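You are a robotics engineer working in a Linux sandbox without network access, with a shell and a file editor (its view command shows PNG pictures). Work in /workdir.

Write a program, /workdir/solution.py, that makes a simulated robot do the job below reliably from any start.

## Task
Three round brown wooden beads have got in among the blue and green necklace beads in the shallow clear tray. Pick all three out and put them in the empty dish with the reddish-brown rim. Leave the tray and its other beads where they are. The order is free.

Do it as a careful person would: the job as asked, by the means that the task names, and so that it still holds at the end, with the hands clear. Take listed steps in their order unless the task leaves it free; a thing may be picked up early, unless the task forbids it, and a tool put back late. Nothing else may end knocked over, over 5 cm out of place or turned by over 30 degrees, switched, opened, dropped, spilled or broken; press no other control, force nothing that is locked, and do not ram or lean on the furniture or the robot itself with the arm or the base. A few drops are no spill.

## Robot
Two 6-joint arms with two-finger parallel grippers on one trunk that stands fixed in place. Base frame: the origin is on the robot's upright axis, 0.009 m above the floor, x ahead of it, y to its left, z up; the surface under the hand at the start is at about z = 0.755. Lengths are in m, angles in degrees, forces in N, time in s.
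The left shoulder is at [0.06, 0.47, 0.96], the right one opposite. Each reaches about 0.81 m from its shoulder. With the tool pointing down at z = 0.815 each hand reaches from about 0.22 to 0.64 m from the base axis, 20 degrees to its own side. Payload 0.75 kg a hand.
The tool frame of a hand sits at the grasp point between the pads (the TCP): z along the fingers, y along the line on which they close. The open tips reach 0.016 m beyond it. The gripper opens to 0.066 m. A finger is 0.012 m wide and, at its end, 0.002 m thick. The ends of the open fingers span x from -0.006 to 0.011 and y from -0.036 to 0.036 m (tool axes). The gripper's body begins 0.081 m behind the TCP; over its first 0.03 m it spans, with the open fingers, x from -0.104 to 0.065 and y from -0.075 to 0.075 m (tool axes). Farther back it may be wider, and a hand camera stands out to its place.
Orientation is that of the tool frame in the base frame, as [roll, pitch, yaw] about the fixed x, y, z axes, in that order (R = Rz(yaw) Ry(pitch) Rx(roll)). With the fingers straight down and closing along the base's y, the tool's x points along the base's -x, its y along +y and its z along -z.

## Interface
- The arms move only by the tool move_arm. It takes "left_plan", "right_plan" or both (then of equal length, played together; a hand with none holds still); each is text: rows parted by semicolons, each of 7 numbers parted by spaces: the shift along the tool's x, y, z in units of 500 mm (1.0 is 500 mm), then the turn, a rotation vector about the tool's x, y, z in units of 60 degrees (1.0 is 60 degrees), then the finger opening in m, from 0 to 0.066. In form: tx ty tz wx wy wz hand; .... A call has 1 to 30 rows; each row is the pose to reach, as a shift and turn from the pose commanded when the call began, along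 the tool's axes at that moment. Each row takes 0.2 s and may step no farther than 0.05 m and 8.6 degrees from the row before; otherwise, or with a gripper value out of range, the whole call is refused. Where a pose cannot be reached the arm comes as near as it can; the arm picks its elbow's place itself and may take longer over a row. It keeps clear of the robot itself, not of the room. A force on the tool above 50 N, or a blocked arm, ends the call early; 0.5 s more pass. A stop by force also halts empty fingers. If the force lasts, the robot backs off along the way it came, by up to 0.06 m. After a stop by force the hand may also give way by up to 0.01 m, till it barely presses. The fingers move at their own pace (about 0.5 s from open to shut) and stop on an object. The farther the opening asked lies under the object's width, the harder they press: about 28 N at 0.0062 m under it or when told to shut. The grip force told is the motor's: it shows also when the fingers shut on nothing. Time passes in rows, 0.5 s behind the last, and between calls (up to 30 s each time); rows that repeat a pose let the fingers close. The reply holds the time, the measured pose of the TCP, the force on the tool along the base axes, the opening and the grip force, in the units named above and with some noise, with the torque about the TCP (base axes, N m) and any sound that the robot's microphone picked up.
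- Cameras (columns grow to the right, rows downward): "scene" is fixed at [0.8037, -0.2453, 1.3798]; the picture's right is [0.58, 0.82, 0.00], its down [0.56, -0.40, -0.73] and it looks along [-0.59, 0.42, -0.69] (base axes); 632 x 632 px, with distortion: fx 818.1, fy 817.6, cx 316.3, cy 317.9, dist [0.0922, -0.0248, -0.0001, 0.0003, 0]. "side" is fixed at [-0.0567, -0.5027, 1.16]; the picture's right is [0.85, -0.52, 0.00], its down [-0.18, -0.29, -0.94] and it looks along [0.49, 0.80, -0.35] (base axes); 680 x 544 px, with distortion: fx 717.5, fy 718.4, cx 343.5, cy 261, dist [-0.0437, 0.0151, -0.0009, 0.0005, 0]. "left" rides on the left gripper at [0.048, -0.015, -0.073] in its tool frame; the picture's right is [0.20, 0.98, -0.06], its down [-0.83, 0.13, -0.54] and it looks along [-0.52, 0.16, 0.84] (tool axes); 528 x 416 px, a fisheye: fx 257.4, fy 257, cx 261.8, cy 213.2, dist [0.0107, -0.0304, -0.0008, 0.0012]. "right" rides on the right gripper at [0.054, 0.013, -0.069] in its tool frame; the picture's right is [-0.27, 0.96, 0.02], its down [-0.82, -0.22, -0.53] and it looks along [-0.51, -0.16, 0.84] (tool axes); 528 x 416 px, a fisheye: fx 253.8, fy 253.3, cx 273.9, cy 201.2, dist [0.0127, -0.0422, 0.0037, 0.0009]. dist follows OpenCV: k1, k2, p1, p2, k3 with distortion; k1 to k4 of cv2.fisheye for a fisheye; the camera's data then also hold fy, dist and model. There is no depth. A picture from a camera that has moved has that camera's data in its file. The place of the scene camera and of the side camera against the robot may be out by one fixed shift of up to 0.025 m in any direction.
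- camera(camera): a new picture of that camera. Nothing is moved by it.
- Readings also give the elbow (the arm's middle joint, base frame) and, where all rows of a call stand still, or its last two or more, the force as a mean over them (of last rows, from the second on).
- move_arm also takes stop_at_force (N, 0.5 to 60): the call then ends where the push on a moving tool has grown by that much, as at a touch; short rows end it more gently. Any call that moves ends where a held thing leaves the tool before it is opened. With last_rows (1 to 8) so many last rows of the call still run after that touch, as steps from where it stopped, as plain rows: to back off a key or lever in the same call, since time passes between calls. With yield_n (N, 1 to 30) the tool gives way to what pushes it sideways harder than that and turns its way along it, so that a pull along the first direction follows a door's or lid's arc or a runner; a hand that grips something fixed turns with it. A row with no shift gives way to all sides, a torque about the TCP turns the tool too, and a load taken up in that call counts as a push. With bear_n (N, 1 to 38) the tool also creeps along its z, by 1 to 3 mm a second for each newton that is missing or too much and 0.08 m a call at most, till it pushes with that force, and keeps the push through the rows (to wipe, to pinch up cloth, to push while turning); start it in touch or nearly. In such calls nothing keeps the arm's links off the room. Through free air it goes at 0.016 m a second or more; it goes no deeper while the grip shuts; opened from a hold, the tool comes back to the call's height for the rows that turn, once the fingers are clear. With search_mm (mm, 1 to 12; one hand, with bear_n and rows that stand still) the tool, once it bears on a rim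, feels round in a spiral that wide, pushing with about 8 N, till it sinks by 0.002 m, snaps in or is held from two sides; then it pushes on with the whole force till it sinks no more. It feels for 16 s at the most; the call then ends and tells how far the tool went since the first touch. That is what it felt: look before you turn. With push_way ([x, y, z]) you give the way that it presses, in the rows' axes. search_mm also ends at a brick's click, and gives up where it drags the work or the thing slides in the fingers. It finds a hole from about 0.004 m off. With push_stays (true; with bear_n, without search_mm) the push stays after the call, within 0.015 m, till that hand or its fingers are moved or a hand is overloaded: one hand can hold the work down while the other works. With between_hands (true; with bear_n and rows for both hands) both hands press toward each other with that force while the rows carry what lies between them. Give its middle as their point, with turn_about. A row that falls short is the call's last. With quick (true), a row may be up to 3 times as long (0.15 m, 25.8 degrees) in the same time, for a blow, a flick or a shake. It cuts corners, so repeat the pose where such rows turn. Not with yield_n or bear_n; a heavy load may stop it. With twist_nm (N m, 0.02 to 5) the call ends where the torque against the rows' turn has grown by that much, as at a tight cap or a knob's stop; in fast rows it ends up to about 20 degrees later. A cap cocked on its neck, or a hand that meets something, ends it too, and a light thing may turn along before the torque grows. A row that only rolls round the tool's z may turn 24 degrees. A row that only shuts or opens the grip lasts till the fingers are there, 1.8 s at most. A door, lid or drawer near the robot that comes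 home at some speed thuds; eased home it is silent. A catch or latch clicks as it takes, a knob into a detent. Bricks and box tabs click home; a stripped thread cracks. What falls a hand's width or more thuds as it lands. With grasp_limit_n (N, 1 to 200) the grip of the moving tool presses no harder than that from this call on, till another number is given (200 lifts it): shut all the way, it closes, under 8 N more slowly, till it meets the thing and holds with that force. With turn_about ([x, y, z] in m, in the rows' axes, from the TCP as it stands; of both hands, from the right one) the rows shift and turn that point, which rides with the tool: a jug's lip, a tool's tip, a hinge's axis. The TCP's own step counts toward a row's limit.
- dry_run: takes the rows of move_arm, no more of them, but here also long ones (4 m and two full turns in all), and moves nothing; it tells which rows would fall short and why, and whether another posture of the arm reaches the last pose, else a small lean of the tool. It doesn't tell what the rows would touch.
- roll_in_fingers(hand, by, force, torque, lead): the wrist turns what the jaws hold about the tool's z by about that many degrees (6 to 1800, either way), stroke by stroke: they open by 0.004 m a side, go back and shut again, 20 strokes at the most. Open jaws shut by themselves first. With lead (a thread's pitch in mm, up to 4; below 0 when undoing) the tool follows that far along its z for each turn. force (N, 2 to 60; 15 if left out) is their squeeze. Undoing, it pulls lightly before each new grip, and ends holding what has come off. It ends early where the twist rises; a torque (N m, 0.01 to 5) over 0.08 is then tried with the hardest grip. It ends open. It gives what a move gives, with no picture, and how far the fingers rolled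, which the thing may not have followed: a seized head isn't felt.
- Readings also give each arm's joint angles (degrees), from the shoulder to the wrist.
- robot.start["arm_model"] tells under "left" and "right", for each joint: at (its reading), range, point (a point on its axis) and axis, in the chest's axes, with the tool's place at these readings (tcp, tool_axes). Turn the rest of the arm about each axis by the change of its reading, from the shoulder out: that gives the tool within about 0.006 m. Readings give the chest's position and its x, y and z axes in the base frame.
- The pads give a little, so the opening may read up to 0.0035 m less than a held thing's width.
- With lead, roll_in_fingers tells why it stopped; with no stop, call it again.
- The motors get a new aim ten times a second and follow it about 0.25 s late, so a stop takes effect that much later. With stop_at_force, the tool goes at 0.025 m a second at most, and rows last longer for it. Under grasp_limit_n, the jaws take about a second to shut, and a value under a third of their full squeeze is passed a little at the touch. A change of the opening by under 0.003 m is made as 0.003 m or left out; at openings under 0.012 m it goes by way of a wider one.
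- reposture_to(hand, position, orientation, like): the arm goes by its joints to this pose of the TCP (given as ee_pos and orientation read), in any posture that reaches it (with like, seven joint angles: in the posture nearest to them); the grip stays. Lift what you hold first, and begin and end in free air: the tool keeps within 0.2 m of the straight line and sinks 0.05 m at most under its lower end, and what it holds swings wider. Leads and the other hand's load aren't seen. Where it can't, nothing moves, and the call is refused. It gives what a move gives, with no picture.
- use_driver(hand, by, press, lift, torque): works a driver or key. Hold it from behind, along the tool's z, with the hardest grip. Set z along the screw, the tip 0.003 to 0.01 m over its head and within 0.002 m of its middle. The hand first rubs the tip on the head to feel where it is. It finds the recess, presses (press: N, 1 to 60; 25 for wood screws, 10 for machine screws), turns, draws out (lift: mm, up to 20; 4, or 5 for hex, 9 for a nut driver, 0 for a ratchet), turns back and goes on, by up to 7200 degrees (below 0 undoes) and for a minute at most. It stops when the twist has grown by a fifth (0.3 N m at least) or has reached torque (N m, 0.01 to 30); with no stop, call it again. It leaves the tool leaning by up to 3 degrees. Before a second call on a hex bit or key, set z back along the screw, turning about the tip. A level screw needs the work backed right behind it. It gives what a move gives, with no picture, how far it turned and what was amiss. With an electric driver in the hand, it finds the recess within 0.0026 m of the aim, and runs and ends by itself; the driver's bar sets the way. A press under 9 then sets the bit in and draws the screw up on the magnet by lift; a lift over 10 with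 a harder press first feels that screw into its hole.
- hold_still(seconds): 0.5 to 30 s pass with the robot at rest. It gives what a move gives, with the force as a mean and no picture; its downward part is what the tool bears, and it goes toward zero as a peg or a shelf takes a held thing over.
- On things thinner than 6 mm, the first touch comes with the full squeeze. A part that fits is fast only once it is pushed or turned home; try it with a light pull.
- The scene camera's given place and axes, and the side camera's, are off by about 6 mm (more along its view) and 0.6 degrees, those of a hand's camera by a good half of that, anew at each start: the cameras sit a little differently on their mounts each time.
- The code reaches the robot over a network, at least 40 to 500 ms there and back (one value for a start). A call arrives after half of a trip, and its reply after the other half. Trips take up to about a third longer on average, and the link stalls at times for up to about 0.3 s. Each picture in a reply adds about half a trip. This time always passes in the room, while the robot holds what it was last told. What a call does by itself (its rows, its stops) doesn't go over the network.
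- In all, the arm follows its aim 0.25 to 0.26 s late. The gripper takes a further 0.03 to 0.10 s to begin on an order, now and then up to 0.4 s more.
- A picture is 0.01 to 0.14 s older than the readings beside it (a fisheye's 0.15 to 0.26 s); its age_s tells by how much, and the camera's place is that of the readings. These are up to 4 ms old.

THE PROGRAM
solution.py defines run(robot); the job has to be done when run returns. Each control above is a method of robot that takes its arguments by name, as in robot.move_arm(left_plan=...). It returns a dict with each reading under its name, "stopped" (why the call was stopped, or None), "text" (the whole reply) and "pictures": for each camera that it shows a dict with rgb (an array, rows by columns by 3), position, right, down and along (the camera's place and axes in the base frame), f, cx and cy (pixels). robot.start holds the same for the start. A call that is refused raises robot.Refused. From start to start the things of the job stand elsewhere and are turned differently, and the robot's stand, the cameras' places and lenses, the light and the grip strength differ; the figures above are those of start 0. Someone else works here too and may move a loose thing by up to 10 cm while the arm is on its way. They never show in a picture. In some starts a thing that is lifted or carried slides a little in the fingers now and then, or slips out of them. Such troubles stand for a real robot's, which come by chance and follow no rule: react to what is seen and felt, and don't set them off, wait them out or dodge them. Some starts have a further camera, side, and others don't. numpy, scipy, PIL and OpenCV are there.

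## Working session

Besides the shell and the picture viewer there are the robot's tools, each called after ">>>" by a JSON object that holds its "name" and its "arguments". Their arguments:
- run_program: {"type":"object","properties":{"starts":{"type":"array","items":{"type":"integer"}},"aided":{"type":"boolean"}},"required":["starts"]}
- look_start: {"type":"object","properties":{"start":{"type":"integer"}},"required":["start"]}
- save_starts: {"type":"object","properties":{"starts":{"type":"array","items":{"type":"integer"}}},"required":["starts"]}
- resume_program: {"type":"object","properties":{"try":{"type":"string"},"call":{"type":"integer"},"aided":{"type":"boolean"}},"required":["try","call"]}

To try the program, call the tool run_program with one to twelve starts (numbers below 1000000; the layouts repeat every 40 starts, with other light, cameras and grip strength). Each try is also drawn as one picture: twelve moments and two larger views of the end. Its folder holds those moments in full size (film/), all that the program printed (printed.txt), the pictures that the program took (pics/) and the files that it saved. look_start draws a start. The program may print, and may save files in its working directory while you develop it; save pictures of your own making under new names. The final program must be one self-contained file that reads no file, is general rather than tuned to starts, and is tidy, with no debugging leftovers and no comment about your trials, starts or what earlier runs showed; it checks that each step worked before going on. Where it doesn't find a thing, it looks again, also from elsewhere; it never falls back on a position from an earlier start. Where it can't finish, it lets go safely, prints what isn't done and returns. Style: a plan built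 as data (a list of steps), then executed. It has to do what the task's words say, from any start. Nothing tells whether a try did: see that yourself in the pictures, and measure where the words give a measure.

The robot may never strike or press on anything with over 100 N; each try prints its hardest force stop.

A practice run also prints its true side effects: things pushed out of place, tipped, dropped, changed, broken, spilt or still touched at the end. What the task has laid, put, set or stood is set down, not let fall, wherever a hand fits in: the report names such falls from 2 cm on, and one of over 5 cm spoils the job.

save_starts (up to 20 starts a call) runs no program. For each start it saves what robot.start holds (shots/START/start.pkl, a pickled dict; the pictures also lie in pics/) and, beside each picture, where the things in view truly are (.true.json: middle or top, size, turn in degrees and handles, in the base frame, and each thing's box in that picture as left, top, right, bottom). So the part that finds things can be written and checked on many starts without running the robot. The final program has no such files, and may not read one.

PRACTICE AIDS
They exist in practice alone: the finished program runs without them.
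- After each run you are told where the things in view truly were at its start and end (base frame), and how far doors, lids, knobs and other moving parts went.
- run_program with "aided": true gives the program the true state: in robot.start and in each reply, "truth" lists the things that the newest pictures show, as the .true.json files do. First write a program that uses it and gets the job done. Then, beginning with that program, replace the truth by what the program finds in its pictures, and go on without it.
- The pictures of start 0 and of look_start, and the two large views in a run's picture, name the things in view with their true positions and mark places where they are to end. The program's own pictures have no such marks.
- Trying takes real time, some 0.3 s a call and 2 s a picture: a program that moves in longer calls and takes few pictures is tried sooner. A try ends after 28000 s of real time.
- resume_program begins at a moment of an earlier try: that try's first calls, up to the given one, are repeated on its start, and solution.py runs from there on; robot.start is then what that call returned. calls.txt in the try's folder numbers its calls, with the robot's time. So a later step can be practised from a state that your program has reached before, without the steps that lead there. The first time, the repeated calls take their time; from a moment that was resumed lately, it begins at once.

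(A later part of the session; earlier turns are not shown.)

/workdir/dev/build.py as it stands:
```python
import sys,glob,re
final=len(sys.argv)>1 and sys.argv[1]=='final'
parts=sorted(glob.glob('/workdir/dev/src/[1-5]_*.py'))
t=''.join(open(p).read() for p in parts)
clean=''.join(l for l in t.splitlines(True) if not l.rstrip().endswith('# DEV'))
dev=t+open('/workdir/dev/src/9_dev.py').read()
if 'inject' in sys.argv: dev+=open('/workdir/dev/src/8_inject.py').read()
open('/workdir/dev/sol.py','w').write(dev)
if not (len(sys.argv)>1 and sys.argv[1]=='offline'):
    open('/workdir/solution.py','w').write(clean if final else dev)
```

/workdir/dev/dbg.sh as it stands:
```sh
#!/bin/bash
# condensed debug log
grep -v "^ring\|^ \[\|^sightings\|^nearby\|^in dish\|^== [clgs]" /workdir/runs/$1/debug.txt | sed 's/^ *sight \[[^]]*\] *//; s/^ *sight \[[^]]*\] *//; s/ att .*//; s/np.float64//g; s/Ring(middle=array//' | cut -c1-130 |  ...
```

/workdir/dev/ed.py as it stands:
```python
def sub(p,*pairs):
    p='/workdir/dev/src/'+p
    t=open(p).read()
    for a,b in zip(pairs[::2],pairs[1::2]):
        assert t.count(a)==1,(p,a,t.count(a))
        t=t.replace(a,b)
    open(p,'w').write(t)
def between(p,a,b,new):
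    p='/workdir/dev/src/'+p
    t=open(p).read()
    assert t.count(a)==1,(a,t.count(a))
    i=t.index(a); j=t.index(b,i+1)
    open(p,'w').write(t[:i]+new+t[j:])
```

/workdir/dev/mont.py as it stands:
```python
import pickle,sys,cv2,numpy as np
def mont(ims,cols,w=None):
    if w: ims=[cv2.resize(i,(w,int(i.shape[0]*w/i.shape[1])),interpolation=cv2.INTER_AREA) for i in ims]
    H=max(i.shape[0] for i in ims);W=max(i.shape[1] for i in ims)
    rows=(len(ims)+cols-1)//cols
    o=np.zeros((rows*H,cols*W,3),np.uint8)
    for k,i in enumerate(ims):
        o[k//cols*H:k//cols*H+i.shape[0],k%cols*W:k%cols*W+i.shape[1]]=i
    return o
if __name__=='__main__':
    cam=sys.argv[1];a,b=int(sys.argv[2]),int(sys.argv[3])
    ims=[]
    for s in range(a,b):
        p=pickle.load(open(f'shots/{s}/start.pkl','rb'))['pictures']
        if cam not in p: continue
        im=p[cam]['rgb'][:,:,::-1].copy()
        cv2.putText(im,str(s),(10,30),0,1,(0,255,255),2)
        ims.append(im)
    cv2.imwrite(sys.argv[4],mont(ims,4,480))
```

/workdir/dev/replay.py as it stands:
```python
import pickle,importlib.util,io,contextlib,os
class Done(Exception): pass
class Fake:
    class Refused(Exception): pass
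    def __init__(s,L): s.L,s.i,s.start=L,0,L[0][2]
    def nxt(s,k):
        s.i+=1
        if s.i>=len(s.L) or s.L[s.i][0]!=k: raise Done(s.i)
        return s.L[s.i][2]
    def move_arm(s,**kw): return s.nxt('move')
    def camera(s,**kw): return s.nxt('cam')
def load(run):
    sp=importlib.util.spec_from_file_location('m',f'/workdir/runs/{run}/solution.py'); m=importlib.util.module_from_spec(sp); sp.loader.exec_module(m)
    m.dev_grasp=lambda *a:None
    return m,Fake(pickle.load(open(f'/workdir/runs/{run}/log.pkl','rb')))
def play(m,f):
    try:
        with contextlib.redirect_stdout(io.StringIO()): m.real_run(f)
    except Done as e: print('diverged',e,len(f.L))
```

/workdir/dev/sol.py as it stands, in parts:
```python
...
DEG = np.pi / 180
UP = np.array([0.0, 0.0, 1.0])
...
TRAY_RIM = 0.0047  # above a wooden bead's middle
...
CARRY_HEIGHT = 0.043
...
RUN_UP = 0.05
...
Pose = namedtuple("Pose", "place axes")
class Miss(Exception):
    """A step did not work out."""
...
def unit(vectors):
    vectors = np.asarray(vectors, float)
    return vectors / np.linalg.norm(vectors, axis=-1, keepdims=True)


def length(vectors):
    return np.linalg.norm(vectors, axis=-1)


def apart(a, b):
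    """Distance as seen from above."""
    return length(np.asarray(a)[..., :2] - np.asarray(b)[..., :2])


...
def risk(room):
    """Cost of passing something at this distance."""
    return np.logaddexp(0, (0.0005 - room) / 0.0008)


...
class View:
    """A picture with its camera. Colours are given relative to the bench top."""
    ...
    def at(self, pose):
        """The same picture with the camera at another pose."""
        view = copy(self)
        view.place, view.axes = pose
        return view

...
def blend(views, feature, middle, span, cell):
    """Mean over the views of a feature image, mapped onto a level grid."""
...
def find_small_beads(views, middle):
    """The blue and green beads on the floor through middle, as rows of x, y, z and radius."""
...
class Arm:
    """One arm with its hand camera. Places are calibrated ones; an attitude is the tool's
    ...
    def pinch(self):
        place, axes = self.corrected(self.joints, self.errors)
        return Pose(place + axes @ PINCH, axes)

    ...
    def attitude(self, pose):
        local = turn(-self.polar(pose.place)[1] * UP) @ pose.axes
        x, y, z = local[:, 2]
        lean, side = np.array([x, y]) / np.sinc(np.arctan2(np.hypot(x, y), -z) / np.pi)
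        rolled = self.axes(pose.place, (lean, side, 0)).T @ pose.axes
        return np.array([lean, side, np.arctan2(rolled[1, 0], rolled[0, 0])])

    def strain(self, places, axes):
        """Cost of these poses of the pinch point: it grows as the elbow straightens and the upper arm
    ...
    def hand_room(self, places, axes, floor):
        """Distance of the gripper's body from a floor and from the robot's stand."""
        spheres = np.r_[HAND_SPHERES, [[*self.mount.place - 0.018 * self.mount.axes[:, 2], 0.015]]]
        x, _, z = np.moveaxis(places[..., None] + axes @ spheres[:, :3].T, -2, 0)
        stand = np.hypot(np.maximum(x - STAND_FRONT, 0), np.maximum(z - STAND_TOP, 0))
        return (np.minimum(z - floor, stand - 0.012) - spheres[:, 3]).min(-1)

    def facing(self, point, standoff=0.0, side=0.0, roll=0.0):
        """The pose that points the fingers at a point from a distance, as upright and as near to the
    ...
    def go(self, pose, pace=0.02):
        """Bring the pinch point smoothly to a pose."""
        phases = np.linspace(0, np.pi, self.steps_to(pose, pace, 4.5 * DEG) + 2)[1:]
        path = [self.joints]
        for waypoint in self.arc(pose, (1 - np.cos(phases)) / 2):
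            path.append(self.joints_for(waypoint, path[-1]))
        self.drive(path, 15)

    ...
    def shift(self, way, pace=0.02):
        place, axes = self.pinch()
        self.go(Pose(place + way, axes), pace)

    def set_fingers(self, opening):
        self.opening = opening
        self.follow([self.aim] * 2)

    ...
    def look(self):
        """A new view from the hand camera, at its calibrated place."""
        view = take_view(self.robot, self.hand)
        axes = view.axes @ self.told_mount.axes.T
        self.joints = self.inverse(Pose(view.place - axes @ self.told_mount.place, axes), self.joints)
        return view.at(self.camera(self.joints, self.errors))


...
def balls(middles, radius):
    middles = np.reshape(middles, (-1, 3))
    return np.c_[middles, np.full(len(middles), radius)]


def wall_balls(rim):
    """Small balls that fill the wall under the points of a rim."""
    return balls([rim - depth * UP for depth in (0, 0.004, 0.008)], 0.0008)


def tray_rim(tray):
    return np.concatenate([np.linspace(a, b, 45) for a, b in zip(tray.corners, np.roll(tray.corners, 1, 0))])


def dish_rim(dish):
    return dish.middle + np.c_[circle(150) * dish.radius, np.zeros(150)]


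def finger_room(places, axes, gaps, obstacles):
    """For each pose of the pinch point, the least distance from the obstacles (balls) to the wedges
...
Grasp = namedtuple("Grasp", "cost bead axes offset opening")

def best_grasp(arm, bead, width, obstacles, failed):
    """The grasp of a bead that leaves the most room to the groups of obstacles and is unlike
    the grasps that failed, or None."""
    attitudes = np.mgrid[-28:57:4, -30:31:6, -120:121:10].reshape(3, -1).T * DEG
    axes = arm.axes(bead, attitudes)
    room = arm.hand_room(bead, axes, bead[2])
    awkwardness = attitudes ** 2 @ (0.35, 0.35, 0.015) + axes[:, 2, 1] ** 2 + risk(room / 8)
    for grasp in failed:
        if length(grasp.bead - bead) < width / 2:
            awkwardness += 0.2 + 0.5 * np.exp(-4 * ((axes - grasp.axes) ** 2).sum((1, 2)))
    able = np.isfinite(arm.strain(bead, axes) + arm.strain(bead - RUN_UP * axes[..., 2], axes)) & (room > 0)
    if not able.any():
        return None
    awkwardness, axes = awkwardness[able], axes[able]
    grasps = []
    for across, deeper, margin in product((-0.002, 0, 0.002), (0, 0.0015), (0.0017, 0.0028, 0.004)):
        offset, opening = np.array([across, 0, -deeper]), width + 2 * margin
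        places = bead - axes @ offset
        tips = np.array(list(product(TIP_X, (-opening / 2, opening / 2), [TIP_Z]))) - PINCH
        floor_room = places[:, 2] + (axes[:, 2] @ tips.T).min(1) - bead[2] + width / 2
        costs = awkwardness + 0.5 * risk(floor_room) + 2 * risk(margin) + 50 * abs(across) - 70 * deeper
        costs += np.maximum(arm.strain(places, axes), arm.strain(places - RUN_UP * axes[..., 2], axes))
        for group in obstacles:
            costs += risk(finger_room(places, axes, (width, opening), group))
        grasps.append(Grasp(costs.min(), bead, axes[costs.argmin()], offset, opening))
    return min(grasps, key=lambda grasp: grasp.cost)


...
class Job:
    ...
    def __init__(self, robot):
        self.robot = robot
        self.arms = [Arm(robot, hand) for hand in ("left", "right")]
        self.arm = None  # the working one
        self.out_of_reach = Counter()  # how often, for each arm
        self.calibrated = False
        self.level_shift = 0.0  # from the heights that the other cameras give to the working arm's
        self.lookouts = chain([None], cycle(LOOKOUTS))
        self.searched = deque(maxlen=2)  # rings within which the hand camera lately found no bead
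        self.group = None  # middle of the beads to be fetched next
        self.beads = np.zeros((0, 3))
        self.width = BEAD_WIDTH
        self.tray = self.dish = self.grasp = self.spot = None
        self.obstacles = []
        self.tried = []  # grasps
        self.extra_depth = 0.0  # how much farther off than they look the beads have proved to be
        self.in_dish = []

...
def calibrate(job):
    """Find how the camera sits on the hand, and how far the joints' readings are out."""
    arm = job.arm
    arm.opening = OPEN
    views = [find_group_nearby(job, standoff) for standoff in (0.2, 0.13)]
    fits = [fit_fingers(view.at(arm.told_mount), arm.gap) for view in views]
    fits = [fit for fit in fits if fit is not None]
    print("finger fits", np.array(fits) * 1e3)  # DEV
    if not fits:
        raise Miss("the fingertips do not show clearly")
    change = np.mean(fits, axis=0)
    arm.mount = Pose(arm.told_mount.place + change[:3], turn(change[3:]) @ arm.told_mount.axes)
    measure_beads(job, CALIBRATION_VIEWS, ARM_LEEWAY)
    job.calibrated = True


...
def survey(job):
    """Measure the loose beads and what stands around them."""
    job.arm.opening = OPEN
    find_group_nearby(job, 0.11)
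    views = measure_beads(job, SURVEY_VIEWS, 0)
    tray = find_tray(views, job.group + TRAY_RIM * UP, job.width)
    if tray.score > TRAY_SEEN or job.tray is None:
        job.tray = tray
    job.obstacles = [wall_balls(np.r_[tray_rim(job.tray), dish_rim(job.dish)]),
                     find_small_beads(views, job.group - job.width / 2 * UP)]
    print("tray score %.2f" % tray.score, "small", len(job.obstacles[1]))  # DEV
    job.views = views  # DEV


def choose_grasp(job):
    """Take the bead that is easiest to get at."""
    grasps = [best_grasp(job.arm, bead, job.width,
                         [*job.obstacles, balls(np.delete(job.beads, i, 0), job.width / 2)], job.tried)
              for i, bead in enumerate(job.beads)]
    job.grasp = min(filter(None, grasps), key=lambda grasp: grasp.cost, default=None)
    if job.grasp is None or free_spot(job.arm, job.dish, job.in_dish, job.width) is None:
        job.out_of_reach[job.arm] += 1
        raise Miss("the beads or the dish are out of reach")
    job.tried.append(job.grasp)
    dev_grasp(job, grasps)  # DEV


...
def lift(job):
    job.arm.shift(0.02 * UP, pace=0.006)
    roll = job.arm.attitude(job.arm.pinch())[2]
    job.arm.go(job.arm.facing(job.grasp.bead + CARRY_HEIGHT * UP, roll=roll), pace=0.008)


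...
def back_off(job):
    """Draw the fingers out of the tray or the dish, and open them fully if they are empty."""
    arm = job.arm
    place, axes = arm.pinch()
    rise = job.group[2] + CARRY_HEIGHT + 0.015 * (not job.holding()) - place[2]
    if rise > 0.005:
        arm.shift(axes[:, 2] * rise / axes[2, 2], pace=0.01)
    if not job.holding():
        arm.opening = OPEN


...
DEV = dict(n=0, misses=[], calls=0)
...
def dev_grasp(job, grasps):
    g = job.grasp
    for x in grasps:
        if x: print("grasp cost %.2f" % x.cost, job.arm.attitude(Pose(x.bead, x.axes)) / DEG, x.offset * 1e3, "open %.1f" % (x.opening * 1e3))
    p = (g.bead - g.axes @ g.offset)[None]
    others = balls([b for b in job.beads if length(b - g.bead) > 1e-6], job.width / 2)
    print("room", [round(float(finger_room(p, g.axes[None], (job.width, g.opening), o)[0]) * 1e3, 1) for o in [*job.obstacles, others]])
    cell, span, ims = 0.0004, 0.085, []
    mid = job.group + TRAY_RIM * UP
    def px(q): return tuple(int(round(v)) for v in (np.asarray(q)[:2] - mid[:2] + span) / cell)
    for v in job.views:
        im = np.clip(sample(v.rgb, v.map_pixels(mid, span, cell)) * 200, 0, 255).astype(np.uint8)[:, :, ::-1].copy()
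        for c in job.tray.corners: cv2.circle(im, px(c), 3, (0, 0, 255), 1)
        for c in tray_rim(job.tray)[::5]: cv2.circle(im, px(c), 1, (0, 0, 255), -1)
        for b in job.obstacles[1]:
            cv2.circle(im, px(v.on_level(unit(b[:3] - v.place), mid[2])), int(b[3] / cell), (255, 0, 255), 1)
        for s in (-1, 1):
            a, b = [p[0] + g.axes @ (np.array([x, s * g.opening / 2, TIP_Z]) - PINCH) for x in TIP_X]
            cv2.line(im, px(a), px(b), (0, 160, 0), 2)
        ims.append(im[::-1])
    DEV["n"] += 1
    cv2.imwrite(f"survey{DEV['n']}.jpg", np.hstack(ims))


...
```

```bash
cd /workdir/dev; cat src/8_inject.py; cp src/8_inject.py inject_old.py; python - <<'E'
from ed import *
sub('4_plan.py','''def best_grasp(arm, bead, width, obstacles, failed):
    """The grasp of a bead that leaves the most room to the groups of obstacles and is unlike
    the grasps that failed, or None."""''','''def best_grasp(arm, bead, width, walls, neighbours, failed):
    """The grasp of a bead that has no wall between the fingers, leaves the most room to the walls
    and to the groups of neighbouring beads, and is unlike the grasps that failed, or None."""''',
'''        for group in obstacles:
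''','''        costs += 2 * risk(finger_room(places, axes, (0, opening), walls))
        for group in neighbours:
''')
sub('5_job.py','''        self.tray = self.dish = self.grasp = self.spot = None
        self.obstacles = []
''','''        self.tray = self.dish = self.walls = self.small_beads = self.grasp = self.spot = None
''',
'''    job.obstacles = [wall_balls(np.r_[tray_rim(job.tray), dish_rim(job.dish)]),
                     find_small_beads(views, job.group - job.width / 2 * UP)]
''','''    job.walls = wall_balls(np.r_[tray_rim(job.tray), dish_rim(job.dish)])
    job.small_beads = find_small_beads(views, job.group - job.width / 2 * UP)
''','len(job.obstacles[1])','len(job.small_beads)',
'''    grasps = [best_grasp(job.arm, bead, job.width,
                         [*job.obstacles, balls(np.delete(job.beads, i, 0), job.width / 2)], job.tried)
''','''    grasps = [best_grasp(job.arm, bead, job.width, job.walls,
                         [job.small_beads, balls(np.delete(job.beads, i, 0), job.width / 2)], job.tried)
''',
'''    job.arm.shift(0.02 * UP, pace=0.006)
    roll = job.arm.attitude(job.arm.pinch())[2]
    job.arm.go(job.arm.facing(job.grasp.bead + CARRY_HEIGHT * UP, roll=roll), pace=0.008)
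''','''    arm = job.arm
    before, gripped = arm.look(), arm.pinch()
    arm.shift(0.02 * UP, pace=0.006)
    after = arm.look()
    if DEV.get("pinch"):
        arm.go(gripped, pace=0.004)
        arm.set_fingers(job.grasp.opening)
        raise Miss("the tray came up with the bead")
    arm.go(arm.facing(job.grasp.bead + CARRY_HEIGHT * UP, roll=arm.attitude(gripped)[2]), pace=0.008)
''',
'''        arm.shift(axes[:, 2] * rise / axes[2, 2], pace=0.01)
''','''        way = UP - axes[2, 1] * axes[:, 1] - 0.5 * axes[:, 2]  # steeply up, in the plane of the pads
        arm.shift(way * rise / way[2], pace=0.01)
''')
sub('9_dev.py','[*job.obstacles, others]','[job.walls, job.small_beads, others]','job.obstacles[1]','job.small_beads')
E
cat > src/8_inject.py <<'E'

# ---- injection: grasps that take the wall too
real_choose = choose_grasp


def pinch_grasp(arm, bead, width, walls, neighbours):
    attitudes = np.mgrid[-28:57:4, -30:31:6, -120:121:10].reshape(3, -1).T * DEG
    axes = arm.axes(bead, attitudes)
    room = arm.hand_room(bead, axes, bead[2])
    awk = attitudes ** 2 @ (0.35, 0.35, 0.015) + axes[:, 2, 1] ** 2 + risk(room / 8)
    able = np.isfinite(arm.strain(bead, axes) + arm.strain(bead - RUN_UP * axes[..., 2], axes)) & (room > 0)
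    awk, axes = awk[able], axes[able]
    near = walls[apart(walls, bead).argmin(), :3]
    way = unit((near - bead) * [1, 1, 0])
    opening = 2 * (apart(near, bead) + 0.004)
    places = bead + 0 * axes[:, 0]
    costs = awk + np.maximum(arm.strain(places, axes), arm.strain(places - RUN_UP * axes[..., 2], axes)) + 200 * opening
    costs += 5 * (1 - np.abs(axes[:, :, 1] @ way)) + risk(finger_room(places, axes, (opening, opening), walls))
    for g in neighbours:
        costs += risk(finger_room(places, axes, (width, opening), g))
    return Grasp(costs.min(), bead, axes[costs.argmin()], np.zeros(3), opening)


def choose_grasp(job):
    was = DEV.get("pinch")
    DEV["pinch"] = False
    real_choose(job)
    if was:
        return
    bead = job.grasp.bead
    g = pinch_grasp(job.arm, bead, job.width, job.walls, [job.small_beads, balls([b for b in job.beads if length(b - bead) > 1e-6], job.width / 2)])
    if g.opening < job.width + 0.019:
        job.tried.pop()
        job.grasp, DEV["pinch"] = g, True
        print("PINCH", g.opening)
E
python build.py inject; python - <<'E'
import pickle,glob,numpy as np
from sol import *
for p in sorted(glob.glob('gr/*.pkl')):
    out,_=pickle.load(open(p,'rb'))
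    if len(out)==3: 
        d=[round((apart(o['obstacles'][0],o['grasp'][1]).min()-o['width']/2)*1e3,1) for o in out]
        if sum(x<5 for x in d)>=2: print(p,d)
E
```

```text
# ---------------------------------------------------------------- DEV fault injection
DROPS = {1: 4, 3: 1, 5: 4}   # grip number: carrying call in which the fingers let go
_move = Recorder.move_arm
INJ = dict(grips=0, k=0, shut=False, carry=0, close=0)


def move_arm(self, **kw):
    key = "left_plan" if "left_plan" in kw else "right_plan"
    shut = float(kw[key].split()[-1]) == 0
    if shut and not INJ["shut"]:
        INJ["grips"] += 1; INJ["k"] = 0
    elif shut:
        INJ["k"] += 1
    INJ["shut"] = shut
    if shut and DROPS.get(INJ["grips"]) == INJ["k"]:
        rows = [r.split() for r in kw[key].split(";")]
        for r in rows[1:]: r[-1] = "0.03"
        self.robot.move_arm(**{**kw, key: "; ".join(" ".join(r) for r in rows)})
        kw = {**kw, key: "0 0 0 0 0 0 0; 0 0 0 0 0 0 0"}
    return _move(self, **kw)


Recorder.move_arm = move_arm
_carry, _close_in = carry, close_in
_rng = np.random.default_rng()


def offset():
    a = _rng.uniform(0, 6.28)
    return 0.09 * np.array([np.cos(a), np.sin(a), 0])


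def carry(job):
    INJ["carry"] += 1
    if INJ["carry"] == 3:
        d = offset(); DEV["misses"].append(f"INJECT dish {d}")
        job.dish = job.dish._replace(middle=job.dish.middle + d); job.in_dish = [b + d for b in job.in_dish]
    _carry(job)


def close_in(job):
    INJ["close"] += 1
    if INJ["close"] == 1:
        d = offset(); DEV["misses"].append(f"INJECT tray {d}")
        job.group = job.group + d; job.grasp = job.grasp._replace(bead=job.grasp.bead + d)
        if not np.isfinite(job.arm.strain(job.grasp.bead, job.grasp.axes)): raise Miss("injected")
    _close_in(job)
gr/011_start62.pkl [np.float64(9.8), np.float64(4.7), np.float64(1.6)]
gr/012_start104.pkl [np.float64(0.9), np.float64(1.9), np.float64(5.9)]
gr/012_start42.pkl [np.float64(12.1), np.float64(2.2), np.float64(3.0)]
gr/012_start47.pkl [np.float64(1.3), np.float64(10.8), np.float64(0.9)]
gr/014_start150030.pkl [np.float64(10.0), np.float64(2.0), np.float64(3.6)]
gr/014_start20417.pkl [np.float64(4.8), np.float64(10.2), np.float64(1.0)]
gr/014_start333333.pkl [np.float64(10.3), np.float64(2.5), np.float64(1.1)]
gr/014_start4242.pkl [np.float64(11.7), np.float64(1.9), np.float64(3.0)]
gr/014_start68012.pkl [np.float64(12.1), np.float64(1.0), np.float64(2.1)]
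gr/025_start700032.pkl [np.float64(10.0), np.float64(4.6), np.float64(3.6)]
```

>>> {"name": "run_program", "arguments": {"starts": [700032,47,333333,68012,104,700004], "aided": true}}

```text
start 700032: the program ran to its end; ended at 468 s after 289 calls; force stops 0; side effects: none; picture: runs/026_start700032/film.png
truly, at the start (base frame, m): wooden bead middle [0.688, 0.213, 0.783], turned 179.0 degrees; sorting dish top [0.524, -0.128, 0.777], turned 166.0 degrees; wooden bead middle [0.708, 0.174, 0.783], turned -178.0 degrees; wooden bead middle [0.671, 0.157, 0.783], turned -73.0 degrees; bead tray middle [0.698, 0.189, 0.781], turned -164.0 degrees; sorting dish middle [0.524, -0.128, 0.786], turned 166.0 degrees; large pearl bead middle [0.583, 0.274, 0.783], turned -8.0 degrees; large pearl bead middle [0.593, 0.282, 0.783], turned 66.0 degrees; large pearl bead middle [0.59, 0.294, 0.783], turned -45.0 degrees; large pearl bead middle [0.605, 0.265, 0.783], turned 140.0 degrees; pearl dish middle [0.598, 0.283, 0.786], turned -119.0 degrees; large pearl bead middle [0.604, 0.278, 0.783], turned 177.0 degrees; large pearl bead middle [0.602, 0.29, 0.783], turned -146.0 degrees; large pearl bead middle [0.599, 0.302, 0.783], turned -8.0 degrees; large pearl bead middle [0.616, 0.273, 0.783], turned -82.0 degrees; large pearl bead middle [0.614, 0.286, 0.783], turned -45.0 degrees
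truly, at the end (base frame, m): wooden bead middle [0.502, -0.075, 0.786], turned 124.0 degrees; sorting dish top [0.526, -0.104, 0.777], turned 164.0 degrees; wooden bead middle [0.519, -0.067, 0.787], turned 113.0 degrees; wooden bead middle [0.532, -0.09, 0.786], turned -69.0 degrees; bead tray middle [0.721, 0.18, 0.781], turned -163.0 degrees; power key of the scale middle [0.517, 0.515, 0.793], slid to -0.0 (shut 0.0, open 0.002); tare key of the scale middle [0.538, 0.444, 0.793], slid to -0.0 (shut 0.0, open 0.002); bead scale middle [0.574, 0.493, 0.785], turned -74.0 degrees
truly, parts that move: power key of the scale slides from 0 (shut) to 2 (open) mm: -0 at the start, -0 to -0 on the way, -0 at the end; tare key of the scale slides from 0 (shut) to 2 (open) mm: -0 at the start, -0 to -0 on the way, -0 at the end
Done: all three wooden beads lie in the dish.
SUMMARY calls 290 time 467.6 cpu 24 ['97 lift: the tray came up with the bead', '131 grip: there is no bead between the fingers', '160 lift: the tray came up with the bead', '235 lift: the tray came up with the bead']

start 47: the program ran to its end; ended at 418 s after 246 calls; force stops 0; side effects: none; picture: runs/026_start47/film.png
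truly, at the start (base frame, m): wooden bead middle [0.772, 0.266, 0.809], turned 93.0 degrees; sorting dish top [0.482, 0.067, 0.803], turned -92.0 degrees; wooden bead middle [0.729, 0.255, 0.809], turned -165.0 degrees; wooden bead middle [0.717, 0.286, 0.809], turned 109.0 degrees; bead tray middle [0.746, 0.262, 0.807], turned 93.0 degrees; sorting dish middle [0.482, 0.067, 0.812], turned -92.0 degrees; tare key of the scale middle [0.509, 0.574, 0.819], slid to -0.0 (shut 0.0, open 0.002); large pearl bead middle [0.641, 0.455, 0.809], turned 24.0 degrees; large pearl bead middle [0.636, 0.476, 0.809], turned -13.0 degrees; large pearl bead middle [0.645, 0.467, 0.809], turned 98.0 degrees; large pearl bead middle [0.64, 0.489, 0.809], turned 24.0 degrees; pearl dish middle [0.649, 0.471, 0.812], turned -87.0 degrees; large pearl bead middle [0.648, 0.48, 0.809], turned -114.0 degrees; large pearl bead middle [0.657, 0.47, 0.809], turned -151.0 degrees; large pearl bead middle [0.665, 0.46, 0.809], turned 172.0 degrees; large pearl bead middle [0.652, 0.492, 0.809], turned -50.0 degrees
truly, at the end (base frame, m): wooden bead middle [0.493, 0.054, 0.812], turned 41.0 degrees; sorting dish top [0.482, 0.067, 0.803], turned -92.0 degrees; wooden bead middle [0.484, 0.09, 0.812], turned 157.0 degrees; wooden bead middle [0.464, 0.066, 0.812], turned 63.0 degrees; bead tray middle [0.752, 0.26, 0.807], turned 93.0 degrees; tare key of the scale middle [0.509, 0.574, 0.819], slid to -0.0 (shut 0.0, open 0.002); power key of the scale middle [0.501, 0.649, 0.819], slid to -0.0 (shut 0.0, open 0.002); bead scale middle [0.554, 0.616, 0.811], turned -84.0 degrees
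truly, parts that move: tare key of the scale slides from 0 (shut) to 2 (open) mm: -0 at the start, -0 to -0 on the way, -0 at the end; power key of the scale slides from 0 (shut) to 2 (open) mm: -0 at the start, -0 to -0 on the way, -0 at the end
Done: all three wooden beads lie in the dish.
SUMMARY calls 247 time 418.1 cpu 22 ['47 lift: the tray came up with the bead', '118 lift: the tray came up with the bead', '194 lift: the tray came up with the bead']

start 333333: the program ran to its end; ended at 447 s after 218 calls; force stops 0; side effects: none; picture: runs/026_start333333/film.png
truly, at the start (base frame, m): wooden bead middle [0.287, 0.096, 0.723], turned -42.0 degrees; sorting dish top [0.414, 0.388, 0.718], turned 134.0 degrees; wooden bead middle [0.249, 0.109, 0.723], turned -75.0 degrees; wooden bead middle [0.257, 0.137, 0.723], turned -103.0 degrees; bead tray middle [0.265, 0.105, 0.721], turned 58.0 degrees; faceted bead middle [0.269, 0.065, 0.72], turned 81.0 degrees; small crystal bead middle [0.267, 0.101, 0.717], turned 44.0 degrees; small crystal bead middle [0.261, 0.1, 0.717], turned 88.0 degrees; small crystal bead middle [0.275, 0.106, 0.717], turned 48.0 degrees; speckled bead middle [0.299, 0.115, 0.72], turned -41.0 degrees; small crystal bead middle [0.285, 0.11, 0.717], turned 48.0 degrees; small crystal bead middle [0.241, 0.098, 0.717], turned 59.0 degrees; small crystal bead middle [0.274, 0.114, 0.717], turned 63.0 degrees; pearl bead middle [0.307, 0.118, 0.719], turned 49.0 degrees; speckled bead middle [0.303, 0.126, 0.72], turned -10.0 degrees; crystal bead middle [0.288, 0.128, 0.719], turned 54.0 degrees
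truly, at the end (base frame, m): wooden bead middle [0.429, 0.401, 0.726], turned -23.0 degrees; sorting dish top [0.423, 0.386, 0.718], turned 134.0 degrees; wooden bead middle [0.406, 0.391, 0.726], turned -93.0 degrees; wooden bead middle [0.423, 0.37, 0.726], turned -76.0 degrees; bead tray middle [0.27, 0.105, 0.721], turned 63.0 degrees; crystal bead middle [0.337, 0.407, 0.718], turned -79.0 degrees; large pearl bead middle [0.207, 0.444, 0.723], turned 132.0 degrees; large pearl bead middle [0.199, 0.453, 0.723], turned 58.0 degrees; large pearl bead middle [0.203, 0.433, 0.723], turned -53.0 degrees; start key of the ultraviolet lamp middle [0.365, 0.677, 0.784], slid to -0.0 (shut 0.0, open 0.001); large pearl bead middle [0.196, 0.442, 0.723], turned -16.0 degrees; resin pendant middle [0.373, 0.536, 0.717], turned -73.0 degrees; large pearl bead middle [0.199, 0.422, 0.723], turned 169.0 degrees; large pearl bead middle [0.188, 0.451, 0.723], turned -53.0 degrees; large pearl bead middle [0.192, 0.431, 0.723], turned -154.0 degrees; large pearl bead middle [0.184, 0.44, 0.723], turned -117.0 degrees
truly, parts that move: start key of the ultraviolet lamp slides from 0 (shut) to 1 (open) mm: -0 at the start, -0 to -0 on the way, -0 at the end
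Done: all three wooden beads lie in the dish.
SUMMARY calls 219 time 446.8 cpu 20 ['48 lift: the tray came up with the bead', '168 lift: the tray came up with the bead']

start 68012: the program ran to its end; ended at 368 s after 216 calls; force stops 0; side effects: none; picture: runs/026_start68012/film.png
truly, at the start (base frame, m): wooden bead middle [0.406, 0.036, 0.739], turned 128.0 degrees; sorting dish top [0.314, -0.133, 0.733], turned 81.0 degrees; wooden bead middle [0.406, 0.084, 0.739], turned -21.0 degrees; wooden bead middle [0.428, 0.068, 0.739], turned -31.0 degrees; bead tray middle [0.408, 0.06, 0.737], turned -14.0 degrees; large pearl bead middle [0.386, 0.232, 0.739], turned 51.0 degrees; large pearl bead middle [0.385, 0.243, 0.739], turned 125.0 degrees; large pearl bead middle [0.374, 0.247, 0.739], turned 14.0 degrees; large pearl bead middle [0.403, 0.246, 0.739], turned -161.0 degrees; large pearl bead middle [0.393, 0.251, 0.739], turned -124.0 degrees; pearl dish middle [0.386, 0.248, 0.742], turned -60.0 degrees; large pearl bead middle [0.382, 0.254, 0.739], turned -87.0 degrees; large pearl bead middle [0.372, 0.258, 0.739], turned 51.0 degrees; large pearl bead middle [0.402, 0.258, 0.739], turned -23.0 degrees; large pearl bead middle [0.391, 0.262, 0.739], turned 14.0 degrees; large pearl bead middle [0.38, 0.266, 0.739], turned -23.0 degrees
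truly, at the end (base frame, m): wooden bead middle [0.309, -0.138, 0.742], turned 171.0 degrees; sorting dish top [0.317, -0.138, 0.733], turned 80.0 degrees; wooden bead middle [0.339, -0.144, 0.742], turned 34.0 degrees; wooden bead middle [0.307, -0.161, 0.742], turned -3.0 degrees; bead tray middle [0.412, 0.061, 0.737], turned -9.0 degrees; power key of the scale middle [0.375, 0.444, 0.747], slid to -0.0 (shut 0.0, open 0.001); lid middle [0.512, 0.659, 0.903], turned -108.0 degrees; tare key of the scale middle [0.38, 0.376, 0.747], slid to -0.0 (shut 0.0, open 0.001); bead scale middle [0.421, 0.413, 0.74], turned -86.0 degrees; bottle of distilled water middle [0.512, 0.659, 0.818], turned -108.0 degrees; large pearl bead middle [0.389, 0.273, 0.739], turned 88.0 degrees; start key of the ultrasonic cleaner middle [0.608, 0.543, 0.831], slid to -0.0 (shut 0.0, open 0.001); large pearl bead middle [0.38, 0.266, 0.739], turned -23.0 degrees; large pearl bead middle [0.372, 0.258, 0.739], turned 51.0 degrees; large pearl bead middle [0.4, 0.269, 0.739], turned 162.0 degrees; large pearl bead middle [0.391, 0.262, 0.739], turned 14.0 degrees
truly, parts that move: power key of the scale slides from 0 (shut) to 1 (open) mm: -0 at the start, -0 to -0 on the way, -0 at the end; tare key of the scale slides from 0 (shut) to 1 (open) mm: -0 at the start, -0 to -0 on the way, -0 at the end; start key of the ultrasonic cleaner slides from 0 (shut) to 1 (open) mm: -0 at the start, -0 to -0 on the way, -0 at the end
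Done: all three wooden beads lie in the dish.
SUMMARY calls 217 time 367.6 cpu 20 ['95 lift: the tray came up with the bead', '173 lift: the tray came up with the bead']

start 104: the program ran to its end; ended at 385 s after 224 calls; force stops 0; side effects: none; picture: runs/026_start104/film.png
truly, at the start (base frame, m): wooden bead middle [0.466, 0.123, 0.699], turned -43.0 degrees; sorting dish top [0.297, -0.168, 0.693], turned 177.0 degrees; wooden bead middle [0.459, 0.075, 0.699], turned -138.0 degrees; wooden bead middle [0.429, 0.089, 0.699], turned -158.0 degrees; bead tray middle [0.464, 0.099, 0.697], turned 166.0 degrees; sorting dish middle [0.297, -0.168, 0.701], turned 177.0 degrees; faceted bead middle [0.497, -0.236, 0.695], turned 40.0 degrees; crystal bead middle [0.427, 0.15, 0.694], turned -128.0 degrees; crystal bead middle [0.49, -0.246, 0.695], turned 3.0 degrees; pearl bead middle [0.506, -0.234, 0.695], turned 77.0 degrees; flower pendant middle [0.538, -0.13, 0.694], turned -89.0 degrees; pearl bead middle [0.498, -0.246, 0.695], turned -98.0 degrees; pearl bead middle [0.505, -0.242, 0.695], turned 124.0 degrees; speckled bead middle [0.433, 0.129, 0.696], turned 97.0 degrees; pearl bead middle [0.438, 0.135, 0.695], turned 158.0 degrees; speckled bead middle [0.498, -0.254, 0.696], turned 114.0 degrees
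truly, at the end (base frame, m): wooden bead middle [0.309, -0.165, 0.702], turned -177.0 degrees; sorting dish top [0.302, -0.157, 0.693], turned 176.0 degrees; wooden bead middle [0.276, -0.174, 0.702], turned -76.0 degrees; wooden bead middle [0.294, -0.157, 0.702], turned 158.0 degrees; bead tray middle [0.468, 0.099, 0.697], turned 165.0 degrees; power key of the scale middle [0.438, 0.447, 0.708], slid to -0.0 (shut 0.0, open 0.001); tare key of the scale middle [0.414, 0.383, 0.708], slid to -0.0 (shut 0.0, open 0.001); tweezers middle [0.465, -0.378, 0.694], turned -24.0 degrees; leaf of the tweezers middle [0.461, -0.371, 0.694], turned to -0.0 degrees (shut 0.0, open 5.0); bead scale middle [0.467, 0.399, 0.7], turned -111.0 degrees; lid middle [0.578, 0.68, 0.856], turned -105.0 degrees; arm of the pliers middle [0.526, -0.422, 0.694], turned to -0.0 degrees (shut 0.0, open 30.0); chain-nose pliers middle [0.557, -0.424, 0.694], turned 54.0 degrees; pearl bead middle [0.499, -0.263, 0.695], turned 13.0 degrees; pearl bead middle [0.507, -0.266, 0.695], turned -61.0 degrees; speckled bead middle [0.498, -0.254, 0.696], turned 114.0 degrees
truly, parts that move: tare key of the scale slides from 0 (shut) to 1 (open) mm: -0 at the start, -0 to -0 on the way, -0 at the end; leaf of the tweezers turns from 0 (shut) to 5 (open) degrees: -0 at the start, -0 to -0 on the way, -0 at the end; arm of the pliers turns from 0 (shut) to 30 (open) degrees: -0 at the start, -0 to -0 on the way, -0 at the end; power key of the scale slides from 0 (shut) to 1 (open) mm: -0 at the start, -0 to -0 on the way, -0 at the end
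Done: all three wooden beads lie in the dish.
SUMMARY calls 225 time 384.8 cpu 23 ['45 lift: the tray came up with the bead', '122 lift: the tray came up with the bead']

start 700004: the program ran to its end; ended at 309 s after 182 calls; force stops 0; side effects: none; picture: runs/026_start700004/film.png
truly, at the start (base frame, m): wooden bead middle [0.667, 0.123, 0.796], turned 11.0 degrees; sorting dish top [0.458, -0.067, 0.789], turned 42.0 degrees; wooden bead middle [0.651, 0.081, 0.796], turned 130.0 degrees; wooden bead middle [0.632, 0.097, 0.796], turned 130.0 degrees; bead tray middle [0.656, 0.099, 0.793], turned 147.0 degrees; sorting dish middle [0.458, -0.067, 0.798], turned 42.0 degrees; large pearl bead middle [0.564, 0.26, 0.795], turned 0.0 degrees; large pearl bead middle [0.572, 0.269, 0.795], turned 74.0 degrees; large pearl bead middle [0.568, 0.282, 0.795], turned -37.0 degrees; pearl dish middle [0.578, 0.272, 0.798], turned -111.0 degrees; large pearl bead middle [0.588, 0.255, 0.795], turned 148.0 degrees; large pearl bead middle [0.585, 0.267, 0.795], turned -175.0 degrees; large pearl bead middle [0.581, 0.28, 0.795], turned -138.0 degrees; large pearl bead middle [0.576, 0.292, 0.795], turned 0.0 degrees; large pearl bead middle [0.598, 0.265, 0.795], turned -74.0 degrees; large pearl bead middle [0.593, 0.277, 0.795], turned -37.0 degrees
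truly, at the end (base frame, m): wooden bead middle [0.458, -0.061, 0.798], turned -83.0 degrees; sorting dish top [0.46, -0.069, 0.789], turned 42.0 degrees; wooden bead middle [0.483, -0.073, 0.798], turned 147.0 degrees; wooden bead middle [0.46, -0.097, 0.798], turned 115.0 degrees; bead tray middle [0.667, 0.096, 0.793], turned 147.0 degrees; power key of the scale middle [0.564, 0.52, 0.805], slid to -0.0 (shut 0.0, open 0.002); tare key of the scale middle [0.62, 0.467, 0.805], slid to -0.0 (shut 0.0, open 0.002)
truly, parts that move: power key of the scale slides from 0 (shut) to 2 (open) mm: -0 at the start, -0 to -0 on the way, -0 at the end; tare key of the scale slides from 0 (shut) to 2 (open) mm: -0 at the start, -0 to -0 on the way, -0 at the end
Done: all three wooden beads lie in the dish.
SUMMARY calls 183 time 308.7 cpu 17 ['131 grip: the fingers did not close on the bead alone']
```

```bash
cd /workdir/dev; cat > mk_lift.py <<'E'
import sys,pickle,os
import replay, numpy as np
os.makedirs('lf',exist_ok=True)
for run in sys.argv[1:]:
    m,f=replay.load(run); out=[]; looks=[]
    ol=m.Arm.look
    def look(self):
        v=ol(self); looks.append((f.i,v.place.copy(),v.axes.copy(),tuple(self.pinch()),f.L[f.i][2]['pictures'][self.hand],[t for t in f.L[f.i][2].get('truth',[]) if 'tray' in str(t)])); return v
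    m.Arm.look=look
    olift=m.lift
    def lift(job):
        n=len(looks)
        try: olift(job)
        finally: out.append(dict(looks=looks[n:],pinch=bool(m.DEV.get('pinch')),bead=job.grasp.bead,width=job.width,gap=job.arm.gap,tray=tuple(job.tray),small=job.small_beads))
    m.lift=lift
    replay.play(m,f)
    pickle.dump(out,open(f'lf/{run}.pkl','wb')); print(run,len(out),flush=True)
E
ls /workdir/runs | grep ^026 | OMP_NUM_THREADS=1 xargs -P2 -n3 python mk_lift.py; cat > t_lift.py <<'E'
import pickle,glob,sys
from sol import *
from mont import mont
ims=[]
def marks(view, middle):
    cell=0.0008
    lines = cv2.GaussianBlur(blend([view], thin_lines, middle, 0.05, cell), (0, 0), 1.0)
    return lines - cv2.GaussianBlur(lines, (0, 0), 5)
def like(a,b,k=3):
    return cv2.matchTemplate(a,b[k:-k,k:-k],cv2.TM_CCOEFF_NORMED).max()
for p in sorted(glob.glob('lf/*.pkl')):
    for d in pickle.load(open(p,'rb')):
        if len(d['looks'])<2: continue
        a,b=[View(l[4]).at(Pose(l[1],l[2])) for l in d['looks']]
        mid=d['bead']+TRAY_RIM*UP
        A,B,C=marks(a,mid),marks(b,mid),marks(b.at(Pose(a.place,a.axes)),mid)
        tz=[l[5][0]['middle'][2] if l[5] else np.nan for l in d['looks']]
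        print(p[3:-4],d['looks'][0][0],d['pinch'],'rise %.1f'%((d['looks'][1][3][0][2]-d['looks'][0][3][0][2])*1e3),'tray %.0f'%((tz[1]-tz[0])*1e3),'stay %.2f along %.2f'%(like(A,B),like(A,C)))
        if d['pinch']:
            ims+=[l[4]['rgb'][:,:,::-1] for l in d['looks']]
cv2.imwrite('a.png',mont(ims,6,330))
E
python t_lift.py; ./dbg.sh 026_start700032 | grep -A1 "^spot"; ./dbg.sh 026_start104 | grep -A1 "^spot";  ./dbg.sh 026_start333333 | grep -A1 "^spot"
```

```text
026_start68012 5
026_start104 5
026_start700004 3
026_start333333 5
026_start700032 6
026_start47 6
spot [-23.213   -9.6152 -11.6311] [ 52.   6. -45.]
14.7 9.9 8.5 8.5 8.6 8.5 8.7 dish [ 0.5123 -0.121   0.7928] scatter 0.11
--
spot [-10.292   -4.2631 -11.7008] [ 48.  -6. -30.]
8.1 8.9 6.8 7.3 7.3 7.4 dish [ 0.515  -0.1159  0.7927] scatter 0.25
--
spot [  7.0109  16.9257 -11.5801] [ 44.  -6. -30.]
18.9 17.3 16.5 10.7 10.7 10.4 10.7 10.7 dish [ 0.5159 -0.1081  0.7921] scatter 0.11
spot [  9.6633  -4.0027 -12.4562] [ 40.   0. -15.]
7.2 5.3 3.6 3.7 3.9 3.9 dish [ 0.3021 -0.1648  0.7069] scatter 0.00
--
spot [-21.6604  -8.972  -12.4952] [ 38.  -6. -30.]
9.1 6.9 7.1 4.8 4.7 4.9 4.7 dish [ 0.3051 -0.1613  0.7069] scatter 0.00
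--
spot [ -9.6268   3.9876 -12.5133] [ 32.  -6. -15.]
8.6 8.4 5.0 4.5 4.4 4.3 dish [ 0.3041 -0.1578  0.7069] scatter 0.00
spot [ -6.5659 -15.8515 -12.4817] [ 0.  0. -0.]
10.4 6.7 5.1 2.7 2.8 2.0 dish [0.4183 0.3865 0.7401] scatter 0.00
--
spot [-21.5356   8.9204 -12.4482] [0. 0. 0.]
11.4 8.2 5.8 4.3 4.0 3.2 dish [0.4215 0.3855 0.7401] scatter 0.24
--
spot [  6.5402  15.7895 -12.509 ] [ 0.  0. -0.]
9.3 6.9 4.6 3.2 3.1 3.2 dish [0.4268 0.3843 0.7388] scatter 0.01Traceback (most recent call last):
  File "/workdir/dev/t_lift.py", line 17, in <module>
    tz=[l[5][0]['middle'][2] if l[5] else np.nan for l in d['looks']]
        ~~~~~~~^^^^^^^^^^
KeyError: 'middle'
```

View /workdir/dev/a.png

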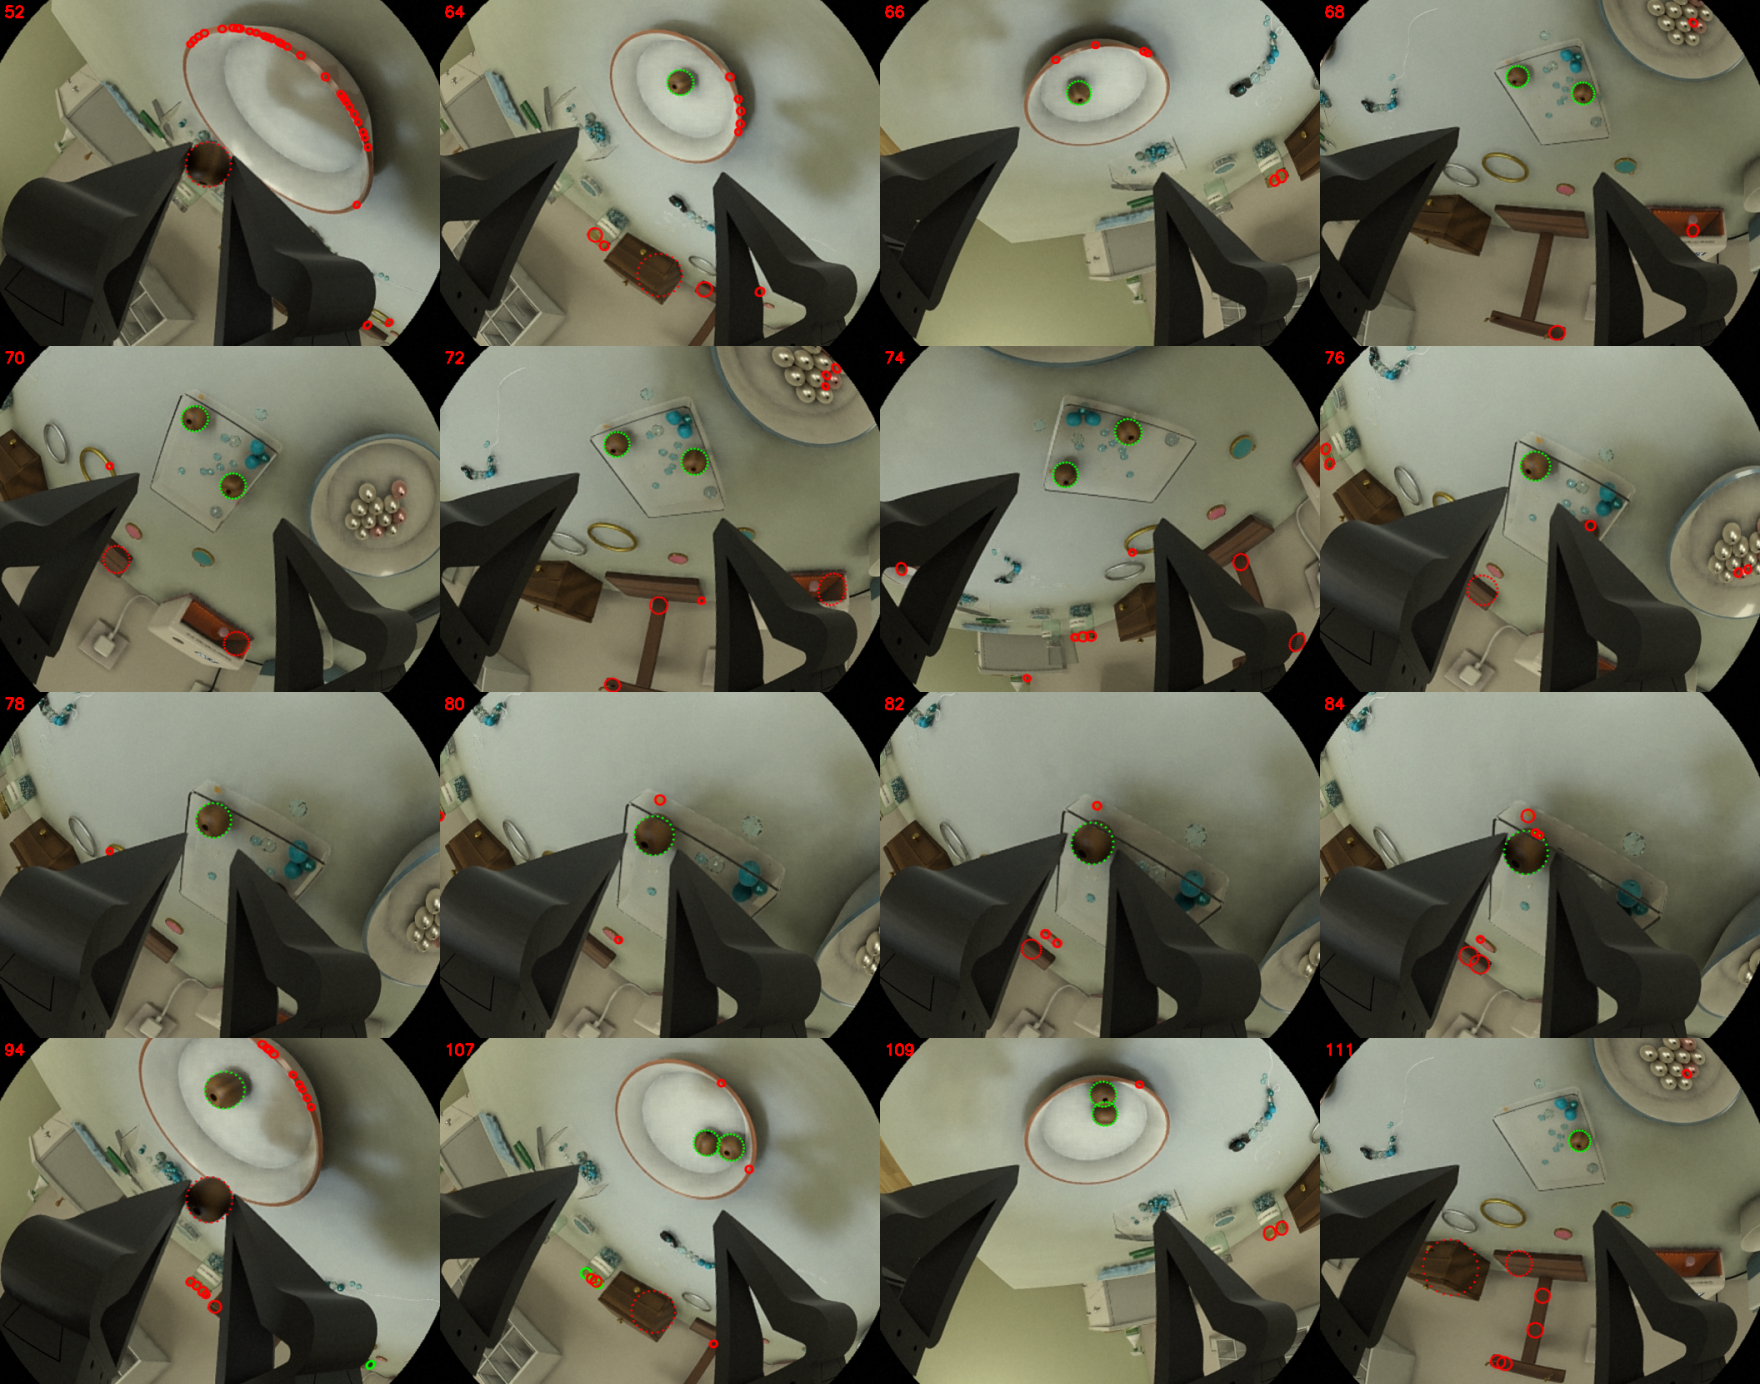

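```bash
cd /workdir/dev; python - <<'E'
import pickle
d=pickle.load(open('lf/026_start47.pkl','rb'))
print(d[0]['looks'][0][5])
E
sed -i "s/l\[5\]\[0\]\['middle'\]\[2\] if l\[5\] else np.nan/next((t['middle'][2] for t in l[5] if 'middle' in t and t['name']=='bead tray'),np.nan)/" t_lift.py; python t_lift.py
```

```text
[{'name': 'bead tray', 'centre': [0.746, 0.262, 0.807], 'size': [0.104, 0.077, 0.016], 'yaw': 93.0, 'tilt': 0, 'foot_top_z': [0.799, 0.815]}]
026_start104 41 True rise 18.0 tray nan stay 0.30 along 0.91
026_start104 69 False rise 21.1 tray nan stay 0.46 along 0.07
026_start104 118 True rise 20.4 tray nan stay 0.21 along 0.92
026_start104 149 False rise 19.3 tray nan stay 0.43 along 0.25
026_start104 199 False rise 18.4 tray nan stay 0.52 along 0.13
026_start333333 44 True rise 18.5 tray nan stay 0.10 along 0.35
026_start333333 71 False rise 19.0 tray nan stay 0.70 along 0.20
026_start333333 121 False rise 18.2 tray nan stay 0.85 along 0.24
026_start333333 164 True rise 19.2 tray nan stay 0.33 along 0.95
026_start333333 193 False rise 17.8 tray nan stay 0.61 along 0.18
026_start47 43 True rise 19.2 tray nan stay 0.25 along 0.04
026_start47 70 False rise 21.4 tray nan stay 0.24 along 0.08
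026_start47 114 True rise 21.1 tray nan stay -0.02 along 0.53
026_start47 143 False rise 21.8 tray nan stay 0.35 along 0.06
026_start47 190 True rise 18.4 tray nan stay 0.09 along 0.75
026_start47 221 False rise 21.0 tray nan stay 0.22 along 0.13
026_start68012 41 False rise 17.9 tray nan stay 0.66 along 0.21
026_start68012 91 True rise 19.0 tray nan stay 0.14 along 0.87
026_start68012 122 False rise 19.4 tray nan stay 0.51 along 0.23
026_start68012 169 True rise 18.8 tray nan stay 0.10 along 0.83
026_start68012 194 False rise 18.6 tray nan stay 0.58 along 0.26
026_start700004 44 False rise 17.2 tray nan stay 0.42 along 0.09
026_start700004 88 False rise 18.8 tray nan stay 0.20 along 0.10
026_start700004 157 False rise 9.5 tray nan stay 0.59 along 0.06
026_start700032 44 False rise 23.7 tray nan stay 0.24 along 0.11
026_start700032 93 True rise 19.5 tray nan stay 0.06 along 0.80
026_start700032 156 True rise 16.2 tray nan stay 0.02 along 0.22
026_start700032 181 False rise 22.8 tray nan stay 0.33 along 0.09
026_start700032 231 True rise 17.2 tray nan stay 0.03 along 0.20
026_start700032 262 False rise 15.5 tray nan stay 0.29 along 0.16
```

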